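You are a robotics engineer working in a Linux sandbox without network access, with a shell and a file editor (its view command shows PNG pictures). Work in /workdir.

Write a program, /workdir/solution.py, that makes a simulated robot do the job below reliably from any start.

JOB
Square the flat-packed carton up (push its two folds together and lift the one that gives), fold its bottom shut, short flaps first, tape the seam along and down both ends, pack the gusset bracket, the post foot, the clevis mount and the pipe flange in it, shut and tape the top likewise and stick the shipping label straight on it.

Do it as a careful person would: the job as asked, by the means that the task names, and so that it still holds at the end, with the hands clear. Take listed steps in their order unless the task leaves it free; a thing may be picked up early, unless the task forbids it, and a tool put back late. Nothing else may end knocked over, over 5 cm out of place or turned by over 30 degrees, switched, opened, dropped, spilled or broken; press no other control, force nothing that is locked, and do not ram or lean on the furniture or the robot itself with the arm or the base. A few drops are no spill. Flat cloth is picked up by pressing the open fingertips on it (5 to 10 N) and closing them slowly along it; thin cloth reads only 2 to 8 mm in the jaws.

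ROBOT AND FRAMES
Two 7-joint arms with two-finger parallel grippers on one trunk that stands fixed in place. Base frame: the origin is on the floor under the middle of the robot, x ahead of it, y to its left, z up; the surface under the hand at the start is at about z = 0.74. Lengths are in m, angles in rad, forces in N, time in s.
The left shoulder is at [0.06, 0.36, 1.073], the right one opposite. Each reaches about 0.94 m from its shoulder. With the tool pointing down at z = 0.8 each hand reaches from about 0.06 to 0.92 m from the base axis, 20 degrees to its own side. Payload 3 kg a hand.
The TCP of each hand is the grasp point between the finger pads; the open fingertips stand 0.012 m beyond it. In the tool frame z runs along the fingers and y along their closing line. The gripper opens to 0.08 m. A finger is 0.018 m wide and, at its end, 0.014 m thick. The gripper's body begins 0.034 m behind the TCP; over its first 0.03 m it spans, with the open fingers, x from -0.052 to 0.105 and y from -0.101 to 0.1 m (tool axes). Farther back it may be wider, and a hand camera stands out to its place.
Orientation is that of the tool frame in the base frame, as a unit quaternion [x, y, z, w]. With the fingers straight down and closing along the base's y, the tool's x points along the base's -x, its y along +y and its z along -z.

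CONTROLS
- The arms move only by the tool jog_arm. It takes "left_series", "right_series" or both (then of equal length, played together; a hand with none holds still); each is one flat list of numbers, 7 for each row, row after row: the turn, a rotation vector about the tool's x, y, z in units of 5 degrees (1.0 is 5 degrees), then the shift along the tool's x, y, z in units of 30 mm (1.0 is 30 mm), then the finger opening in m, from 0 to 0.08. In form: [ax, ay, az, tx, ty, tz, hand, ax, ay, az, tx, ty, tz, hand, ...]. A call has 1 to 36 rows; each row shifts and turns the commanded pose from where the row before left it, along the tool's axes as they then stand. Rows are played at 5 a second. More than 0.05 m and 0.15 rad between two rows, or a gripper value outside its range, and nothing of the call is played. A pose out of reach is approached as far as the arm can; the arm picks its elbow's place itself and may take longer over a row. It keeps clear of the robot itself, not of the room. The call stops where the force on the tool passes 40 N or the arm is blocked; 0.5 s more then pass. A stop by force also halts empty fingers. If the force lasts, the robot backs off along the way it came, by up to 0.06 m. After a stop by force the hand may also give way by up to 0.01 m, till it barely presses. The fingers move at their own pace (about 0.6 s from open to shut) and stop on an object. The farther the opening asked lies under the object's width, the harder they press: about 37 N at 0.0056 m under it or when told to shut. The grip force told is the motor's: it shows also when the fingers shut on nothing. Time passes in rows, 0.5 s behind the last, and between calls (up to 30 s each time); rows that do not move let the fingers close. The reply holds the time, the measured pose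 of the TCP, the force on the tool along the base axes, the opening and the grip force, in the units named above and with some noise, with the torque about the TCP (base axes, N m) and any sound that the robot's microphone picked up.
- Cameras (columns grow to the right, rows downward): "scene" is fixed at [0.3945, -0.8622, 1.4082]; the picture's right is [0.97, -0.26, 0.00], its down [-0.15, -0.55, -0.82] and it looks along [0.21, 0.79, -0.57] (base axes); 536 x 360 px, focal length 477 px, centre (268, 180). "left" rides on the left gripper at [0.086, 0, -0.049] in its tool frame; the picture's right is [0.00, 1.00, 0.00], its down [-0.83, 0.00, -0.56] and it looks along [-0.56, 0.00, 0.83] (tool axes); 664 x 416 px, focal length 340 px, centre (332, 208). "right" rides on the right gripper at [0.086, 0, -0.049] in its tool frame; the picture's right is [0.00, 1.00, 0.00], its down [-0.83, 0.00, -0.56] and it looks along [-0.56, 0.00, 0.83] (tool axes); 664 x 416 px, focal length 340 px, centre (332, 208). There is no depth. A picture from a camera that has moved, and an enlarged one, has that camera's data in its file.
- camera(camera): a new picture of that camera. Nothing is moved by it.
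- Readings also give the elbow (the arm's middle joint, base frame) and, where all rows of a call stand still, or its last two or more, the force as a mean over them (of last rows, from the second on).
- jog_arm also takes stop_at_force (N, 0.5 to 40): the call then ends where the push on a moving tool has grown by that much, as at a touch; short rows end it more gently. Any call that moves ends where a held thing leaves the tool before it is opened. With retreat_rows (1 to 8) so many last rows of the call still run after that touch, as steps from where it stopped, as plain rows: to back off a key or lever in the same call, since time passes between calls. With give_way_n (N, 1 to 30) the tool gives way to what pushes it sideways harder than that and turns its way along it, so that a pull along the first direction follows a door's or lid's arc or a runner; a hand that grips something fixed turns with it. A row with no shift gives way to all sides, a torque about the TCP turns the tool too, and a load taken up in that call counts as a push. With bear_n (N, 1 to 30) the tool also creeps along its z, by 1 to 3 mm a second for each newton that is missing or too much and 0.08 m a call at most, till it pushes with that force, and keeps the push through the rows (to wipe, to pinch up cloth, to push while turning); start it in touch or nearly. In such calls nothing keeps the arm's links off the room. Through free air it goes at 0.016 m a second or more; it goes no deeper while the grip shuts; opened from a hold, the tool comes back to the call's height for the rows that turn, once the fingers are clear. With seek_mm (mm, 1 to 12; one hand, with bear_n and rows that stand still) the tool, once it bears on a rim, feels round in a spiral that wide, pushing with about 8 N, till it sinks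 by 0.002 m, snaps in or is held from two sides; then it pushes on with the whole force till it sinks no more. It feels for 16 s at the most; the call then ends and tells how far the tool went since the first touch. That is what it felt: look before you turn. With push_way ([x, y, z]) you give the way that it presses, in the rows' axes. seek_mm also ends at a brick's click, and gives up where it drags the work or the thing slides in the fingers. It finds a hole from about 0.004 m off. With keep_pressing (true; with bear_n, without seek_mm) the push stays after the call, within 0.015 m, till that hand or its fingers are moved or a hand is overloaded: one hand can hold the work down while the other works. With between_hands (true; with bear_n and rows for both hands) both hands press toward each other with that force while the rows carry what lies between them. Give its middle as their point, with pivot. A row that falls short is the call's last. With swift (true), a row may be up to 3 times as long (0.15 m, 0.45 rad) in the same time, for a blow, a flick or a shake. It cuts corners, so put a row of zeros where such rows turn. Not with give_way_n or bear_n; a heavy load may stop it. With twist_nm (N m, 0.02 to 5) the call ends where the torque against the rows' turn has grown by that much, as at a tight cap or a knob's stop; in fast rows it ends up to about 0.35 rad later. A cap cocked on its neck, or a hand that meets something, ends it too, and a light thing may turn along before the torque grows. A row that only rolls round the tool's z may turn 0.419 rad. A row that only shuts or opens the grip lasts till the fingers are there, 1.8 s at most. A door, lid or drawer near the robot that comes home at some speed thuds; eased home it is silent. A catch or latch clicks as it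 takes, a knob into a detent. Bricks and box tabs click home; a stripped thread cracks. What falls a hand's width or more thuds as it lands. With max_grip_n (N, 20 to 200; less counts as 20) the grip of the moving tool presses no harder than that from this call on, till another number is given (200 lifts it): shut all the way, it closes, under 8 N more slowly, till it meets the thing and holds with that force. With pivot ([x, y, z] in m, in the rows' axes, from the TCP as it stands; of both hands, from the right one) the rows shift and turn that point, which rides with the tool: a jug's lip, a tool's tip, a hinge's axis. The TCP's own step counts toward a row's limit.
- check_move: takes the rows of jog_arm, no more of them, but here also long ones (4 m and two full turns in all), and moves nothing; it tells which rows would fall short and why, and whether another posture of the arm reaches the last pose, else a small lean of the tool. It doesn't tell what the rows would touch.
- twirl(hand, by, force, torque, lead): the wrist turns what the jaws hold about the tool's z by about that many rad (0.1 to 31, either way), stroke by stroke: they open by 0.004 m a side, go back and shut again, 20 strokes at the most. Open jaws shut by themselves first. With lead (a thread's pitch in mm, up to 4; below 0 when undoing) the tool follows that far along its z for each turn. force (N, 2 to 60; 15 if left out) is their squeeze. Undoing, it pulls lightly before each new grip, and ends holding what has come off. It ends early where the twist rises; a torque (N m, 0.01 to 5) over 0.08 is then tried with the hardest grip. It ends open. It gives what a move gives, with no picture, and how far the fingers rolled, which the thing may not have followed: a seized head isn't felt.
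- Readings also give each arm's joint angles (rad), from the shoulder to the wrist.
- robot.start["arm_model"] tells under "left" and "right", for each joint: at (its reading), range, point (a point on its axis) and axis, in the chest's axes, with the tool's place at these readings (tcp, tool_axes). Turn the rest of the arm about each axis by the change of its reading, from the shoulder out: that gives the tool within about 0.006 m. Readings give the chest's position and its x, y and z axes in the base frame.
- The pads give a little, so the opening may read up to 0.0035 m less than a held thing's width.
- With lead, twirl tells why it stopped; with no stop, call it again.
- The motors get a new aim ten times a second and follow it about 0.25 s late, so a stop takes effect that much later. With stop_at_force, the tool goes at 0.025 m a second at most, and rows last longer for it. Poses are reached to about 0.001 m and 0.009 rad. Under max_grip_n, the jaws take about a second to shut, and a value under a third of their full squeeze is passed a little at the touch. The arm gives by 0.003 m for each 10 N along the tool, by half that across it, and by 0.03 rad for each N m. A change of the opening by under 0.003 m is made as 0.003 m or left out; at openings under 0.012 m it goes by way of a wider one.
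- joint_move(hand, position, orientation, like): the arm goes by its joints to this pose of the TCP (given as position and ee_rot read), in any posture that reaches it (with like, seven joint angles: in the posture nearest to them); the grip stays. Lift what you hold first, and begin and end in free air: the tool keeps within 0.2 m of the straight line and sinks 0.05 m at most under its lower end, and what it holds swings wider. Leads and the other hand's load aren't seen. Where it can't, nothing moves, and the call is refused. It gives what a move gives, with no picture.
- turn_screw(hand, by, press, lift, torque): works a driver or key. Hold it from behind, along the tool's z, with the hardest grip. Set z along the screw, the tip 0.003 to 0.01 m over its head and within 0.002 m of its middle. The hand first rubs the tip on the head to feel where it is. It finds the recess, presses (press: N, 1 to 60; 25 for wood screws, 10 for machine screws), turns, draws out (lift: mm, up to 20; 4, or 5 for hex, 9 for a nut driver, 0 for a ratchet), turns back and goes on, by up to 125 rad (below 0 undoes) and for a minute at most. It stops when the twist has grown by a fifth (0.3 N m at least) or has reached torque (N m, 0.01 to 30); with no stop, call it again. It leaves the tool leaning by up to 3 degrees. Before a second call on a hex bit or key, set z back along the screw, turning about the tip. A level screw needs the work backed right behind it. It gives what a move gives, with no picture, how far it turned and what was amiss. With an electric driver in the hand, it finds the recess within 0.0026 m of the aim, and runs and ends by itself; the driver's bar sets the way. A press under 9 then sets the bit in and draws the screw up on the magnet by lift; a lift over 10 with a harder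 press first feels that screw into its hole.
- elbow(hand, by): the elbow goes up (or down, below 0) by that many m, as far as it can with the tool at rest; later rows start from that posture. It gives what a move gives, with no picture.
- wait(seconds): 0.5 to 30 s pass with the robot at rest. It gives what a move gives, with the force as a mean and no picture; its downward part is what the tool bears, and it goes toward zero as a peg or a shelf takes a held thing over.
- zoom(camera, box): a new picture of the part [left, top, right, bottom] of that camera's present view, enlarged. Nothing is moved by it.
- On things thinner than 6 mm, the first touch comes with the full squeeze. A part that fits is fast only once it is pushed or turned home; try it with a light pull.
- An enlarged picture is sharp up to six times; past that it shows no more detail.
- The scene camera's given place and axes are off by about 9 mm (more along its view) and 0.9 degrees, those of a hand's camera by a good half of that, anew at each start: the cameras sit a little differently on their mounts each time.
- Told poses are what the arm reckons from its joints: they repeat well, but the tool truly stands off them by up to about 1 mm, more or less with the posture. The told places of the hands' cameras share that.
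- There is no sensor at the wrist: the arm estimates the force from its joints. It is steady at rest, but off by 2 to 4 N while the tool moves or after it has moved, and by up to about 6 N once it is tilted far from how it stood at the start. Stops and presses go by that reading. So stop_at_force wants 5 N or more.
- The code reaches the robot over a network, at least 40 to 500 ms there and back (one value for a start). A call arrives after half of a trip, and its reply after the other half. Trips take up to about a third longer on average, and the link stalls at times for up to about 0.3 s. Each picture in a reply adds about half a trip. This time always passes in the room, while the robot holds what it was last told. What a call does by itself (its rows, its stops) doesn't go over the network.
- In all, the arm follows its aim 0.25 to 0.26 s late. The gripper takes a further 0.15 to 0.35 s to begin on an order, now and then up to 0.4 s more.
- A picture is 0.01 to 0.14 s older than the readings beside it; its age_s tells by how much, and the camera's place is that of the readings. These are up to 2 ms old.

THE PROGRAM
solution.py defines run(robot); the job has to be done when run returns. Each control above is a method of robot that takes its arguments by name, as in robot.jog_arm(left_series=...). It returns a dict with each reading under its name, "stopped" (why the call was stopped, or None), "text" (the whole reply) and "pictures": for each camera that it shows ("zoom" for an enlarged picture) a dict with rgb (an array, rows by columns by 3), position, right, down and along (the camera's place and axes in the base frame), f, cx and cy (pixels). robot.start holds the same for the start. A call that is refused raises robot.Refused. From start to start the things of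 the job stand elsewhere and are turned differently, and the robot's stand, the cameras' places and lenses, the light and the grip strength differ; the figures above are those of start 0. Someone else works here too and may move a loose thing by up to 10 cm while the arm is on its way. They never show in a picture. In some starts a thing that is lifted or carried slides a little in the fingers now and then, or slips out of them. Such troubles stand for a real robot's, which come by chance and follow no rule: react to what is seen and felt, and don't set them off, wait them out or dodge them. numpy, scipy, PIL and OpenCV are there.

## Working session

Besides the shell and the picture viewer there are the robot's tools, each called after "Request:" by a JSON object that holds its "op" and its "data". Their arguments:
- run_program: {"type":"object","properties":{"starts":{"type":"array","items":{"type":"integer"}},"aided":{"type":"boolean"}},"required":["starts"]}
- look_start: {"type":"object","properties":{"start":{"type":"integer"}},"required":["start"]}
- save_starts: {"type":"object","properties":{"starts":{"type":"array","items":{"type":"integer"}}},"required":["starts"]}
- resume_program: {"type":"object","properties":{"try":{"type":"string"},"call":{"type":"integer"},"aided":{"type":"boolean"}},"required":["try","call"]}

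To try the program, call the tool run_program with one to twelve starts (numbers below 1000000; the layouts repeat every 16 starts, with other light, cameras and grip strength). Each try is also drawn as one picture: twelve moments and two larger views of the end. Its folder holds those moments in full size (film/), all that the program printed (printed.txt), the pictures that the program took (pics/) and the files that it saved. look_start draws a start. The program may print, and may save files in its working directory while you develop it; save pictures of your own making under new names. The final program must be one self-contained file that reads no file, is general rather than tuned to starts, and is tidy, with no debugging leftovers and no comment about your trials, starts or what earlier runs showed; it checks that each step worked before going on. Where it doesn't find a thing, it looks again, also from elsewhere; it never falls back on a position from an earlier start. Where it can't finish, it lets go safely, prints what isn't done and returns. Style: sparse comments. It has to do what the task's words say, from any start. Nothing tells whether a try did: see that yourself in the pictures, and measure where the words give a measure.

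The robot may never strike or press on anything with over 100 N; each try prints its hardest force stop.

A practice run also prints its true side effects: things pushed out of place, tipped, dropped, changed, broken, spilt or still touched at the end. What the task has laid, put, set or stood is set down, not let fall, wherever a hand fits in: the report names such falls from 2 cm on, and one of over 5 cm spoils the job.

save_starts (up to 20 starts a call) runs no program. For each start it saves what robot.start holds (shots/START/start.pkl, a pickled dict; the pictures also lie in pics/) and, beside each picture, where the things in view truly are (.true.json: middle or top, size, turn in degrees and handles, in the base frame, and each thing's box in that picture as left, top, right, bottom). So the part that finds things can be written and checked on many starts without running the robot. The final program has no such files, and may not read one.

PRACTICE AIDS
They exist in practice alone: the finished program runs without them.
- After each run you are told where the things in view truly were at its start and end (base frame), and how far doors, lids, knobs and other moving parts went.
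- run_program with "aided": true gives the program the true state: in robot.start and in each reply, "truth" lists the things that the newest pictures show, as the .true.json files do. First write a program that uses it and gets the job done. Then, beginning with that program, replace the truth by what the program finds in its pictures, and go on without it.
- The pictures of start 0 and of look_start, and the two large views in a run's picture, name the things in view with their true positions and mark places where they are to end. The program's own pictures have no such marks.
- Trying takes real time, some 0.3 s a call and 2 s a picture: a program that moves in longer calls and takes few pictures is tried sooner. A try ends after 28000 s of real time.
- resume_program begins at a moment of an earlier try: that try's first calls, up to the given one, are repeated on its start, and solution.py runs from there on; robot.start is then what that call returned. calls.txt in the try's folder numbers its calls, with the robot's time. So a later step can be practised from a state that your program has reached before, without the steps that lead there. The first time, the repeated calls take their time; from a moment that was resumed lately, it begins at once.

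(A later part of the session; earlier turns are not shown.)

```bash
cd /workdir && wc -l src/*.py && cat lg.sh && cat sh.py | head -60
```

```text
   80 src/10_base.py
  240 src/20_vision.py
  190 src/25_things.py
  131 src/28_box.py
  236 src/30_robot.py
  905 src/40_job.py
 1782 total
#!/bin/bash
# lg.sh run [regex] : troubles and ends of a batch
for d in /workdir/runs/$1*; do echo "== ${d##*/}"; grep -E "${2:-leant|!!|STOPPED|DONE|Error|limit|reach|blocked|thud|  Q |  E |droop|  F |left the|slid }" $d/log.txt | cut -c1-${W:-170} | head -${N:-14}; grep -vE "^Stopped" $d/printed.txt | cut -c1-120 | head -5; done
"""load shots of a dev run"""
import sys,glob,pickle,os
sys.path.insert(0,'/workdir')
for f in sorted(glob.glob('/workdir/src/*.py')): exec(open(f).read())
np.set_printoptions(suppress=True,linewidth=200)
def alive(o):
    if isinstance(o,tuple) and len(o)==3 and isinstance(o[0],str) and o[0]=='OBJ':
        x=object.__new__(globals()[o[1]]); x.__dict__=alive(o[2]); o[1]=='Camera' and setattr(x,'mount',np.r_[x.mount,0,0][:8]); return x
    return {k:alive(v) for k,v in o.items()} if isinstance(o,dict) else o
def load(run):
    d=pickle.load(open(glob.glob('/workdir/runs/%s'%run)[0]+'/shots.pkl','rb')); cams=alive(d['cameras']); S={}
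    for s in d['shots']:
        s['pic']['rgb']=cv2.imdecode(s['pic']['rgb'],1); S[s['n']]=s
        s['get']=lambda s=s: Picture({k:(float(v) if k in('f','cx','cy') else v) for k,v in s['pic'].items()},cams[s['cam']])
        s['T']={t['name']:t for t in s['truth'] or []}
    return S
def state(run,n):
    import zlib
    return alive(pickle.loads(zlib.decompress(pickle.load(open(glob.glob('/workdir/runs/%s'%run)[0]+'/states.pkl','rb'))[n][1])))
def draw(p,solids,col=(255,0,255),im=None):
    im=p.rgb.copy() if im is None else im; a,b,s,n=outline(p,solids,3); V=np.vstack(solids)
    for u,v in p.project(V[a]+(V[b]-V[a])*s): cv2.circle(im,(int(round(u)),int(round(v))),0,col,-1)
    return im
def show(ims,cols=2,sc=1):
    ims=[cv2.resize(np.dstack([np.clip(i*255,0,255).astype('u1')]*3) if i.ndim==2 else i,None,fx=sc,fy=sc,interpolation=cv2.INTER_AREA if sc<1 else cv2.INTER_CUBIC) for i in ims]
    h=max(i.shape[0] for i in ims); w=max(i.shape[1] for i in ims); M=np.zeros((h*((len(ims)+cols-1)//cols),w*cols,3),'u1')
    for k,i in enumerate(ims): M[k//cols*h:k//cols*h+i.shape[0],k%cols*w:k%cols*w+i.shape[1]]=i
    cv2.imwrite('/workdir/tmp/a.png',M[...,::-1])
def true_box(s,turns):
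    T=s['T']; C='flat-packed carton'
    if C not in T or C+' back wall' not in T: return None
    c=np.mean([T[C]['centre'],T[C+' back wall']['centre']],0); d=np.subtract(T[C+' back wall']['centre'],T[C]['centre'])
    return c,d
```

```bash
cd /workdir && cat src/40_job.py
```

```text
# ---------------------------------------------------------------- the job

WORK_YAW = -30
LABEL_ACROSS = .035
SWEEP = np.hypot(LONG + SHORT, 2 * (HALF_WALL + FLAP)) / 2
LEFT_VIEWS = [('left', vec(.42, .14, 1.22), vec(.62, .12, TABLE), 0), ('left', vec(.58, .3, 1.15), vec(.58, .08, TABLE), -90),
              ('left', vec(.4, .3, 1.1), vec(.55, .2, TABLE), -20), ('left', vec(.62, .1, 1.12), vec(.6, .1, TABLE), -60)]
RIGHT_VIEWS = [('right', vec(.42, -.48, 1.22), vec(.62, -.45, TABLE), 0), ('right', vec(.55, -.58, 1.15), vec(.72, -.55, TABLE), 0),
               ('right', vec(.6, -.65, 1.15), vec(.6, -.4, TABLE), 90)]
WIDE_VIEWS = [('right', vec(.42, -.3, 1.25), vec(.6, -.2, TABLE), 0), ('left', vec(.42, .1, 1.25), vec(.6, -.05, TABLE), 0)]


def slant(yaw):
    """Fingers pointing 45 degrees down along yaw, one over the other, the camera on the right."""
    return rot(Z, yaw) @ frame((1, 0, -1), -Z)


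class Job:
    def __init__(self, robot):
        self.hands = Hands(robot)
        self.edge = self.crates = self.gun = self.gun_rest = self.label = self.lying = self.box = None
        self.work = self.opening_place = self.packing_place = None
        self.parts, self.kinds, self.upset = {}, dict(PARTS), set()
        self.packed, self.filled = [], None

    def attempt(self, action, *arguments, times=3):
        for left in reversed(range(times)):
            try:
                return action(*arguments)
            except Trouble as trouble:
                if not left:
                    raise
                print('Trying again:', trouble)

    def work_on_box(self, action, expected, fault, times=3):
        """Acts and measures the carton, again and again while fault(pictures) names something amiss."""
        def once():
            try:
                action()
            except Trouble as trouble:
                print('Interrupted:', trouble)
            amiss = fault(self.look_at_box(*expected()))
            if amiss:
                raise Trouble(amiss)
        self.attempt(once, times=times)

    # ------------------------------------------------------------ looking

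    def seek(self, what, find, views, pictures=()):
        """What find makes of the pictures, with further views added until it finds something."""
        pictures, views = list(pictures), list(views)
        while True:
            found = find(pictures) if pictures else None
            if found is not None:
                return found
            if not views:
                raise Trouble(f'the {what} is not to be seen')
            self.hands.withdraw(views[0][0])
            pictures.append(self.hands.view(*views.pop(0)))

    def survey(self):
        """Finds everything, and learns the cameras' mounts from the flat carton's outline."""
        hands = self.hands
        hands.go(**{hand: (at_height(hands.aim[hand][0], SAFE),) for hand in HANDS})
        seen = {hand: [hands.view(*views[0])] for hand, views in zip(HANDS, (LEFT_VIEWS, RIGHT_VIEWS))}
        lying = self.seek('carton', lambda pictures: find_flat_carton(pictures, 0), LEFT_VIEWS[1:] + RIGHT_VIEWS[1:],
                          seen['left'] + seen['right'])
        middle = flat_middle(lying)
        for hand, side in SIDE.items():
            seen[hand].append(hands.view(hand, middle + (-.17, .03 * side, .38), middle + .02 * X, 0))
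            seen[hand].append(hands.view(hand, middle + (-.06, .2 * side, .42), middle, -90 * side))
            if hand == 'left':
                left = [seen[hand][0], hands.view(*LEFT_VIEWS[1])]
        pictures = seen['left'] + seen['right']
        lying, found = fit(lying_carton, lying, (.02, .02, 5), pictures, Picture.card, (14, 10, 6, 4, 3, 3), [*hands.cameras.values()])
        if found < .7:
            raise Trouble('the flat carton is not clearly seen')
        self.lying, self.edge = vec(*lying, 2), find_edge(pictures)
        self.crates = find_crates(pictures + left) & (MAP[..., 0] > self.edge)
        self.gun = self.gun_rest = self.seek('tape gun', find_gun, RIGHT_VIEWS[1:], seen['right'][:2])
        self.label = self.seek('label', find_label, LEFT_VIEWS[2:], left)
        self.look_for_parts(LEFT_VIEWS[2:], left)
        self.plan_places()

    def plan_places(self):
        ahead = max(self.edge + .085, .605)
        self.work = vec(ahead, max(-.18, self.gun[1] + .3, ahead - .785), 0)
        self.packing_place = vec(max(self.edge + .085, .495 + .2 * self.edge), self.work[1], 0)
        self.opening_place = vec(max(self.edge - .025, .39), max(-.165, self.gun[1] + .425),
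                                 np.interp(self.edge, (.45, .55), (-40, -50)))
        self.hands.divide = self.work[1]

    def look_for_parts(self, views, pictures=()):
        names = [name for name in PARTS if name not in self.packed]
        kinds = [(name, kind) for name in names for kind in (PARTS[name], *(PARTS[name].tumbled() if name in self.upset else ()))]

        def on_table(x, y):
            return (self.edge < x < self.edge + .4 and -.3 < y < .5 and apart((x - .02, y), self.label) > .085
                    and (self.box is None or apart((x, y), self.box.centre) > .1))

        def find(pictures):
            self.parts = {}
            for name, (kind, place) in find_parts(pictures, kinds, on_table).items():
                self.kinds[name], self.parts[name] = kind, place
            return self.parts if len(self.parts) == len(names) and len(pictures) > 1 else None

        self.seek('whole set of parts', find, views, pictures)

    def side_view(self, hand, target):
        eye, yaw = ((-.1, .3, 1.17), -70) if hand == 'left' else ((.07, -.4, 1.17), 100)
        self.hands.withdraw(hand)
        return self.hands.view(hand, at_height(target, 0) + eye, target, yaw)

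    def side_views(self, target):
        self.hands.withdraw()
        self.side_view('right', target)
        return [self.side_view('left', target), self.hands.picture('right')]

    def look_at_lying(self, expected):
        pictures = self.side_views(flat_middle(expected))
        self.lying = self.seek('lying carton', lambda pictures: find_lying(pictures, expected), WIDE_VIEWS, pictures)

    def look_at_box(self, *expected):
        """Measures the carton, starting from each of the expected states."""
        pictures = self.side_views(at_height(expected[0].centre, expected[0].middle))
        self.box = self.seek('carton', lambda pictures: find_box(pictures, expected), WIDE_VIEWS, pictures)
        self.hands.safe = 1 if self.box.turns == 2 else SAFE
        if apart(self.box.centre, expected[0].centre) > .05:
            return self.side_views(at_height(self.box.centre, self.box.middle))
        return pictures

    def follow_box(self, *pictures):
        """Corrects the carton's place while a hand is busy."""
        box = self.box

        def moved(*place):
            return Box(box.turns, *place, *box.values()[3:])
        place, found = fit(lambda *place: moved(*place).solids(), box.values()[:3], (.01, .01, 3), pictures, Picture.card)
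        if found < .4:
            raise Trouble('the carton is not where it was')
        self.box = moved(*place)

    def heights(self, without, *boxes):
        solids = [solid for name, place in self.parts.items() if name != without
                  for solid in placed(self.kinds[name].solids, *place)]
        solids += [solid for box in boxes if box for solid in box.solids()]
        return relief(self.crates, solids + placed(FEEDER, *self.label))

    # ------------------------------------------------------------ handling the parts

    def reaches_down_to(self, pose, yaw):
        return all(self.hands.arms['left'].reaches(point, pose[1], yaw) for point in (pose[0], at_height(pose[0], 1)))

    def choose_grip(self, name, place, heights, way):
        """A (turn, tilt, rise, play) for which the hand is clear.

        A 'roomy' or 'packing' grip suits the part's slot, a 'square' one lies on its faces, an 'askew' one need not."""
        kind = self.kinds[name]
        period = {'square': min(kind.period, 180), 'askew': 15}.get(way, kind.period) or 30
        yaws = [wrap(place[2] + kind.across + turn + 90) - 90 for turn in range(0, 360, period)]
        yaws.sort(key=lambda yaw: abs(yaw + 100))
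        tilts = (kind.tilt, kind.tilt + 8) if way in ('roomy', 'packing') else (0, 15, -15, 25, -25)
        fits = {'roomy': [(.02, .003)], 'askew': [(.025, .01), (.02, 0)]}.get(way, [(.02, .003), (.009, 0), (.008, -.005)])
        for (play, margin), rise, yaw, tilt in itertools.product(fits, (0, .003, .006), yaws, tilts):
            grip = yaw - place[2], tilt, rise, play
            pose = kind.grip_pose(place, *grip)
            if headroom(heights, pose, margin) > .001 and self.reaches_down_to(pose, yaw):
                return grip
        return None

    def close_on(self, name, grip):
        hands, kind = self.hands, self.kinds[name]
        pose = kind.grip_pose(self.parts[name], *grip)
        hands.withdraw('left')
        hands.swing('left', at_height(pose[0], 1), pose[1])
        for height in (.11, .03):
            hands.go(left=[shifted(pose, height * Z, pose[2])] * 3)
            place, found = refit(kind.solids, self.parts[name], [hands.picture('left')], Picture.metal,
                                 (16, 10, 6, 4, 3), kind.period > 0)
            if found < .15 or apart(place, self.parts[name]) > .012:
                raise Trouble(f'the {name} is not where it was')
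            self.parts[name] = place
            pose = kind.grip_pose(place, *grip)
        hands.go(left=pose, step=.01, feel=10)
        hands.grip(left=0)
        return pose

    def take_part(self, name, grip):
        hands, pose = self.hands, self.close_on(name, grip)
        if not hands.holds('left', self.kinds[name].width) or hands.pose('left')[0][2] > pose[0][2] + .005:
            hands.grip(left=pose[2])
            raise Trouble(f'the {name} is not gripped')

    def tug(self, name, heights):
        """Drags a hemmed-in part into the open by whichever of its sides the hand gets at."""
        hands, place = self.hands, self.parts[name]
        grip = self.choose_grip(name, place, heights, 'askew')
        if grip is None:
            raise Trouble(f'there is no room to grip the {name}')
        pose, room = self.close_on(name, grip), clearance(heights)
        steps = sorted((step for length in (.03, .06, .09) for step in cylinder(0, 0, length, [0])),
                       key=lambda step: -room[cell(np.linspace(place, place + step, 6))].sum())
        steps = (step for step in steps if place[0] + step[0] > self.edge + .05
                 and headroom(heights, shifted(pose, step, 0), 0) > 0 and self.reaches_down_to(shifted(pose, step), place[2] + grip[0]))
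        hands.go(left=shifted(pose, next(steps, 0) + .001 * Z, 0), step=.008, feel=10)
        hands.grip(left=pose[2])
        self.leave_part(.12)
        self.look_for_parts(LEFT_VIEWS)

    def carry(self, name, yaws, tilt, goal, height, lean=np.eye(3)):
        """Lifts the held part and takes it over the goal, turning between the two yaws."""
        hands = self.hands
        start = at_height(hands.aim['left'][0], height)
        hands.go(left=(start,), step=.025)
        way = [(start + (at_height(goal, height) - start) * share, down(np.interp(share, (0, 1), yaws)) @ rot(Y, tilt))
               for share in (.25, .5, .75, 1)]
        hands.go(left=way[:2] + [(point, lean @ axes) for point, axes in way[2:]], step=.03)
        if not hands.holds('left', self.kinds[name].width):
            raise Trouble(f'the {name} has left the fingers')

    def handle(self, action, name):
        """Runs action(name); after a failure the part is put down, if still held, and looked for afresh."""
        hands = self.hands

        def once():
            if name not in self.parts:
                hands.withdraw('left')
                if self.box and self.has_come_in(name):
                    return
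                self.look_for_parts(LEFT_VIEWS)
            try:
                action(name)
            except Trouble:
                if hands.aim['left'][2] == 0 and hands.holds('left', self.kinds[name].width):
                    self.set_down(name, self.parts[name])
                hands.grip(left=self.kinds[name].width + .02)
                self.parts.pop(name, None)
                self.upset.add(name)
                raise
        self.attempt(once, times=5)

    def set_down(self, name, place):
        hands, kind = self.hands, self.kinds[name]
        point, start = placed([kind.grip], *place)[0], hands.aim['left'][0]
        if apart(point, start) > .02:
            hands.go(left=[(at_height(start, .95),), (at_height(point, .95),)], step=.03)
        hands.go(left=(at_height(hands.aim['left'][0], point[2] + .02),), step=.02)
        hands.go(left=(hands.aim['left'][0] - .022 * Z,), step=.004, feel=6)
        hands.grip(left=kind.width + .02)
        self.leave_part(.1)

    def leave_part(self, rise):
        hands = self.hands
        hands.go(left=(hands.aim['left'][0] + rise * Z,), step=.025)
        hands.swing('left', at_height(hands.aim['left'][0], hands.safe), hands.aim['left'][1])

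    def open_boxes(self):
        """Wherever the carton may stand while it is packed."""
        return [self.box] if self.box else [Box(2, *self.packing_place[:2] + (ahead, .02), WORK_YAW, 90, -69, -69, -69, -69)
                                            for ahead in (-.02, 0, .015)]

    def in_the_way(self, name, place, heights, way='packing'):
        if self.box is None:
            middles = flat_middle(self.opening_place), (flat_middle(self.opening_place) + flat_middle(self.lying)) / 2
            if apart(place, middles[0]) < SWEEP + .05 or apart(place, middles[1]) < SWEEP + .01 or apart(place, self.work) < .24:
                return True
        return self.choose_grip(name, place, heights, way) is None

    def park(self, name):
        """Sets a part down on the nearest free spot from which it can be packed."""
        kind, place = self.kinds[name], self.parts[name]
        now, later = self.heights(name, self.box), self.heights(name, *self.open_boxes())
        grip = self.choose_grip(name, place, now, 'square')
        if grip is None:
            return self.tug(name, now)
        free = clearance(later) > kind.radius + .004
        spots = block(np.arange(self.edge + .045, self.edge + .3, .01), np.arange(0, .4, .015), [0])
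        spots = sorted(spots[free[cell(spots)]], key=lambda spot: apart(spot, place))
        yaw = place[2] + grip[0]
        for spot, turned in itertools.product(spots, sorted(range(-180, 1, 45), key=lambda other: abs(other - yaw))):
            goal = vec(*spot[:2], turned - grip[0] if kind.period else 0)
            pose = kind.grip_pose(goal, turned - goal[2], *grip[1:3], .02)
            if (headroom(now, pose) > .002 and not self.in_the_way(name, goal, later, 'roomy')
                    and self.reaches_down_to(pose, turned)):
                break
< truncated lines 288-606 >
...long, above, lean))
                give = (by_tip(*hands.aim['right'][:2], -roller)[0] - by_tip(*hands.pose('right'), -roller)[0]) @ inward
                give += np.clip((hands.opening('right') - width) / .016 * abs(hands.aim['right'][1][2] @ roller), 0, depth)
                shift[:] += inward * (depth - give)
                if give > .6 * depth:
                    return

        def climb(lean):
            """Presses harder each time until the tape is heard to pay out on the way up."""
            for depth in (.0055, .008, .0105):
                press_on_wall(.118, -.041, lean, depth)
                rips = hands.rips
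                roll(.004, (.118, .019, lean))
                if hands.rips > rips:
                    return
                roll(.008, (.135, .019, lean), (.135, -.041, lean), (.129, -.041, lean))
            raise Trouble('the tape has not taken')

        def press_on_top(unloaded):
            for _ in range(6):
                roll(.002, (.099, .015, 8))
                load = hands.force('right')[2] - unloaded
                if 4 < load < 15:
                    return
                shift[2] += np.clip((load - 9) / 3500, -.002, .004)
            raise Trouble('the roller does not meet the top')

        def on_back_flap(gap):
            return shifted(box.on_flap(BACK, 90, .024, gap, lean=40), at_height(shift, 0), .08)

        far, near = np.interp(grip, (20, 28), (-48, -28)), np.interp(grip, (20, 28), (80, 66))    # a weak grip needs a short lever
        roll(.02, (.135, .025, -12), (.133, -.041, -28), (.129, -.041, far))
        unloaded = hands.force('right')[2]
        try:
            if handle_end_held(hands.picture('right')):
                raise Trouble('the tape gun has slid down in the fingers')
            climb(far)
            roll(.003, (.114, .02, -10), (.104, .02, 8))
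            press_on_top(unloaded)
            roll(.004, (.045, .015, 8))
            hands.go(left=[(box.at(-.08, 0, .04),), (box.at(-.09, .1, .06),), (box.at(-.05, .12, .06), on_back_flap(0)[1]),
                           on_back_flap(.02)], step=.03)
            hands.go(left=on_back_flap(-.0032), step=.004)
            roll(.006, (-.096, .016, 15))
            shift[2] = 0
            roll(.003, (-.109, .018, 25), (-.121, .015, 40), (-.127, .006, 55), (-.126, -.002, near - 8), (-.122, -.004, near))
            press_on_wall(-.114, -.004, near, .005)
            roll(.004, (-.114, -.04, near))
            roll(.003, (-.115, -.041, 60), (-.116, -.042, 47), (-.118, -.042, 40))
            roll(.008, (-.151, -.037, 40))
        finally:
            self.tear_off(roller)

    def tear_off(self, roller):
        """Takes the gun up and away while the left hand still holds the carton."""
        hands, box = self.hands, self.box
        along, _, above = rot(Z, box.yaw).T @ (by_tip(*hands.pose('right'), -roller)[0] - box.at(0, 0))
        along = np.sign(along) * max(abs(along), .14) if above < .008 else along
        upright = rot(Z, box.yaw) @ rot(Y, -15 * (along < 0)) @ frame(Y, X)
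        hands.go(right=[(box.at(along, 0, above),), (box.at(along, 0, .04), upright), (box.at(min(along, .1), -.06, .12),)],
                 tip=roller, step=.025, turn=6)

    def put_gun_back(self, roller):
        hands = self.hands
        hands.go(left=(hands.aim['left'][0] - .06 * hands.aim['left'][1][:, 2],), step=.02)
        hands.withdraw('left')
        if hands.holds('right', HANDLE):
            hands.raise_elbow('right')
            hands.go(right=(self.box.at(.08, -.15, .1), rot(Z, self.box.yaw) @ frame(Y, X)), tip=roller)
            self.lay_gun()

    def lay_gun(self):
        hands = self.hands
        point, axes = self.gun_grip(self.gun_rest)[0], down(self.gun_rest[2])
        hands.go(right=(point + .3 * Z, axes), turn=6)
        if handle_end_held(hands.picture('right')):
            point = point + .11 * axes @ X
        hands.go(right=[(point + .3 * Z,), (point + .08 * Z,)], step=.03)
        droop = gun_droop(hands.picture('right'))
        hands.go(right=(point + .02 * Z, axes @ rot(Y, -np.clip(10 if droop is None else droop, -GUN_TILT, 10))), step=.015)
        hands.go(right=(point - .005 * Z,), step=.004, feel=6)
        hands.grip(right=.05)
        hands.go(right=(point + .15 * Z,))

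    def shut_and_tape(self):
        self.restore_gun()
        self.restore_box()
        self.fold_long_flaps()
        self.box = self.box.having(90, *SIDES)
        self.follow_box(self.side_view('right', self.box.at(0, 0, -.05)))
        roller = self.take_gun()
        try:
            self.run_tape(roller, self.raise_gun(roller))
        finally:
            self.put_gun_back(roller)

    def untaped(self, pictures):
        box = self.box
        if min(box.flaps[FRONT], box.flaps[BACK]) < 50:
            return 'the long flaps are not held shut'
        seam = [(along, .002) for along in np.linspace(-.09, .09, 7)]
        if not np.any([tape_shows(picture, box, seam) for picture in pictures], axis=0).all():
            return 'the seam is not taped all along'
        for picture, end in zip(pictures, (-1, 1)):
            if tape_shows(picture, box, [(end * (LONG / 2 + BOARD), -below) for below in (.015, .022, .03)]).sum() < 2:
                return 'the tape does not go down both ends'
        return None

    def shut(self):
        self.shut_short_flaps()
        self.work_on_box(self.shut_and_tape, lambda: [self.box.having(90, *SIDES), self.box.having(45, *SIDES), self.box],
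                         self.untaped, times=7)
        self.attempt(self.restore_gun)
        self.restore_box()

    def shut_bottom(self):
        self.spread_until((BACK, FRONT), 110)
        if self.out_of_square():
            self.bend_square()
        self.shut()

    # ------------------------------------------------------------ turning over and packing

    def take_by_walls(self, point, roll):
        hands, yaw = self.hands, self.box.yaw
        hands.above(**clamp(point, yaw, roll, .03))
        for gap, step in ((.02, .03), (.004, .006), (-.003, .003)):
            hands.both(clamp(point, yaw, roll, gap), step=step, turn=6)

    def shift_box(self):
        """Slides the carton back to the work place between both hands."""
        box = self.box
        start, goal = (at_height(point, box.middle + .015) for point in (box.centre, self.work))
        self.take_by_walls(start, 0)
        self.hands.both(*[clamp(start + (goal - start) * share, box.yaw + (WORK_YAW - box.yaw) * share, 0, -.003)
                          for share in np.linspace(0, 1, 8)], step=.01, turn=4)
        self.hands.both(clamp(goal, WORK_YAW, 0, .004), clamp(goal, WORK_YAW, 0, .025), step=.005)

    def astray(self, pictures=None):
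        box = self.box
        return (apart(box.centre, self.work) > .03 or abs(box.yaw - WORK_YAW) > 12) and 'the carton is not on the work place'

    def restore_box(self):
        def expected():
            return Box(self.box.turns, *self.work[:2], WORK_YAW, *self.box.values()[3:]), self.box

        if self.astray() and min(self.box.flaps[FRONT], self.box.flaps[BACK]) > 0:
            self.work_on_box(self.shift_box, expected, self.astray)

    def quarter_turn(self):
        """The right hand turns the carton a quarter, far end down, about a fingertip of the left one."""
        hands, box = self.hands, self.box
        start, goal, roll = at_height(box.centre, box.middle), at_height(self.work, TABLE + LONG / 2 + BOARD), 55
        if box.turns:
            start += rot(Z, box.yaw) @ vec(-.037, 0, .01)
            goal, roll = self.work + rot(Z, WORK_YAW) @ vec(.01, 0, TABLE + .089), 80

        def poses(point, share, gap=-.003):
            return clamp(point, box.yaw + (WORK_YAW - box.yaw) * share, 90 * share - roll, gap)

        self.take_by_walls(start, -roll)
        hands.both(*[poses(at_height(start + (goal - start) * share, TABLE + .18), share) for share in np.linspace(0, 1, 16)],
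                   poses(goal + .01 * Z, 1), step=.015, turn=6)
        hands.both(poses(goal - .001 * Z, 1), step=.004)
        hands.both(poses(goal, 1, .004), poses(goal, 1, .025), step=.005)

    def turn_upright(self):
        def expected():
            states = [Box(n, *self.work[:2], WORK_YAW, 90, *(STRAIGHT if n else SHUT)) for n in range(3)]
            return sorted(states, key=lambda box: abs(box.turns - self.box.turns - .9))

        self.work = self.packing_place
        while self.box.turns < 2:
            turns = self.box.turns
            self.work_on_box(self.quarter_turn, expected, lambda _: self.box.turns <= turns and 'the carton has not turned')

    def pack_part(self, name):
        hands, kind = self.hands, self.kinds[name]
        self.clear_way(name)
        grip = self.choose_grip(name, self.parts[name], self.heights(name, self.box), 'packing')
        self.take_part(name, grip)
        self.follow_box(hands.picture('right'))
        box = self.box
        self.carry(name, (self.parts[name][2] + grip[0], box.yaw - 90), grip[1], box.at(*kind.slot), box.rim + .095,
                   rot(rot(Z, box.yaw) @ Y, -12 * np.sign(kind.slot[0])))
        hands.go(left=(box.at(*kind.slot, .01),), step=.025)
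        hands.go(left=(box.at(*kind.slot, -.053),), step=.005, feel=6)
        if hands.pose('left')[0][2] > box.rim - .012:
            raise Trouble(f'the {name} does not go down into the carton')
        hands.grip(left=kind.width + .01)
        self.leave_part(.12)
        del self.parts[name]
        if not self.has_come_in(name):
            raise Trouble(f'the {name} is not in the carton')

    def metal_inside(self):
        """The share of the carton's floor that is hidden by metal, seen from above."""
        box = self.box
        picture = self.hands.view('left', box.at(0, 0, .27), box.at(0, 0), box.yaw - 90)
        floor = np.array([[box.at(along, across, -.085) for along in np.linspace(-.1, .1, 60)] for across in np.linspace(-.07, .07, 42)])
        return picture.sample(picture.plain(), picture.project(floor)).mean()

    def has_come_in(self, name):
        before, self.filled = self.filled, self.metal_inside()
        if self.filled > before + .03:
            self.packed.append(name)
        return name in self.packed

    def pack(self):
        self.turn_upright()
        self.spread_until((BACK, FRONT), 135)
        self.spread_until((NEAR, FAR), 135)
        self.filled = self.metal_inside()
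        for name in PARTS:
            with contextlib.suppress(Trouble):    # there may be more room for it once the others are in
                self.handle(self.pack_part, name)
        for name in PARTS:
            if name not in self.packed:
                self.handle(self.pack_part, name)
        self.look_at_box(self.box)

    # ------------------------------------------------------------ the label

    def take_label(self):
        hands = self.hands
        near = ('left', at_height(self.label, 1.04) - .15 * X, at_height(self.label, CRATE_TOP), 0)
        self.label = self.seek('label', find_label, [near] + LEFT_VIEWS)
        axes, ahead = slant(self.label[2]), rot(Z, self.label[2]) @ X
        pose = by_tip(at_height(self.label, CRATE_TOP + .0005) - .041 * ahead, axes, FINGERTIP, .04)
        hands.swing('left', pose[0] - .08 * ahead + .2 * Z, axes, elbow=30)
        hands.go(left=shifted(pose, -.06 * ahead, .04), step=.03)
        hands.go(left=pose, step=.01)
        for forward, up, opening in ((.002, .004, .02), (.005, .012, .006), (.006, .015, 0), (.006, .015, 0)):
            with contextlib.suppress(Trouble):    # the label comes and goes at the pads, and tugs, till they are shut
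                hands.go(left=shifted(pose, forward * ahead + up * Z, opening), step=.004)
        hands.go(left=shifted(pose, .04 * Z), step=.006)
        hands.go(left=shifted(pose, .15 * Z), step=.008)
        if refit(LABEL, self.label, [hands.picture('left')], Picture.paper)[1] > .5:
            hands.grip(left=.04)
            raise Trouble('the label is still on its feeder')

    def lay_label(self):
        """Its free end touches first and is pressed on by the right hand before the left lets go."""
        hands, box = self.hands, self.box
        across, ahead = LABEL_ACROSS, rot(Z, box.yaw) @ X

        def held(angle, length=.096):
            return by_tip(box.at(.057 - length * cos(angle), across, .002 + length * sin(angle)), slant(box.yaw), FINGERTIP)

        def finger(along, above):
            return by_tip(box.at(along, across, .0135 + above), rot(Z, box.yaw) @ rot(Y, 20) @ down(180), PAD, .035)

        hands.go(left=shifted(held(55), .04 * Z), step=.03)
        hands.go(left=[held(angle) for angle in range(55, 29, -5)] + [held(angle, .095) for angle in (25, 20, 15, 12)], step=.005)
        hands.swing('right', box.at(.15, -.1, .22), finger(0, 0)[1])
        hands.go(right=[finger(.07, .08), finger(.045, .01)], step=.02)
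        hands.go(right=[finger(.045, -.004), finger(.045, .006), finger(.015, .006), finger(.015, -.004)], step=.003)
        hands.grip(left=.012)
        point = hands.aim['left'][0]
        hands.go(left=[(point - .02 * ahead,), (point - .05 * ahead + .01 * Z,)], step=.004)
        hands.go(left=(point + rot(Z, box.yaw) @ vec(-.11, .1, .11),), step=.03)
        for along in (-.015, -.045):
            hands.go(right=[finger(along + .03, .01), finger(along, .01), finger(along, -.004)], step=.004)
        hands.go(right=finger(-.04, .1), step=.02)

    def stick_label(self):
        self.attempt(self.take_label)
        self.lay_label()
        pictures, box = self.look_at_box(self.box), self.box
        label = [LABEL[0] + (box.rim + .002 - CRATE_TOP) * Z]
        place, found = refit(label, (*box.at(0, LABEL_ACROSS)[:2], box.yaw), pictures, Picture.plain, (16, 10, 6, 4, 3))
        if found < .35 or abs(place[2] - box.yaw) > 6:
            raise Trouble('the label does not lie straight on the carton')

    def let_go(self):
        """Puts down a gun that is still held, and takes both hands clear."""
        hands = self.hands
        with contextlib.suppress(Trouble):
            hands.withdraw()
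        with contextlib.suppress(Trouble):
            if hands.holds('right', HANDLE) and hands.aim['right'][2] == 0:
                self.lay_gun()
                hands.withdraw()

    def steps(self):
        return [('finding the things', self.survey), ('making room', self.make_room), ('squaring the carton up', self.square_up),
                ('shutting and taping the bottom', self.shut_bottom), ('packing the parts', self.pack),
                ('shutting and taping the top', self.shut), ('sticking the label on', self.stick_label)]


def run(robot):
    job = Job(robot)
    steps = job.steps()
    try:
        while steps:
            steps[0][1]()
            steps.pop(0)
    except (Trouble, robot.Refused) as trouble:
        print(f'Stopped: {trouble}. Not done: {"; ".join(name for name, _ in steps)}.')
    job.let_go()
```

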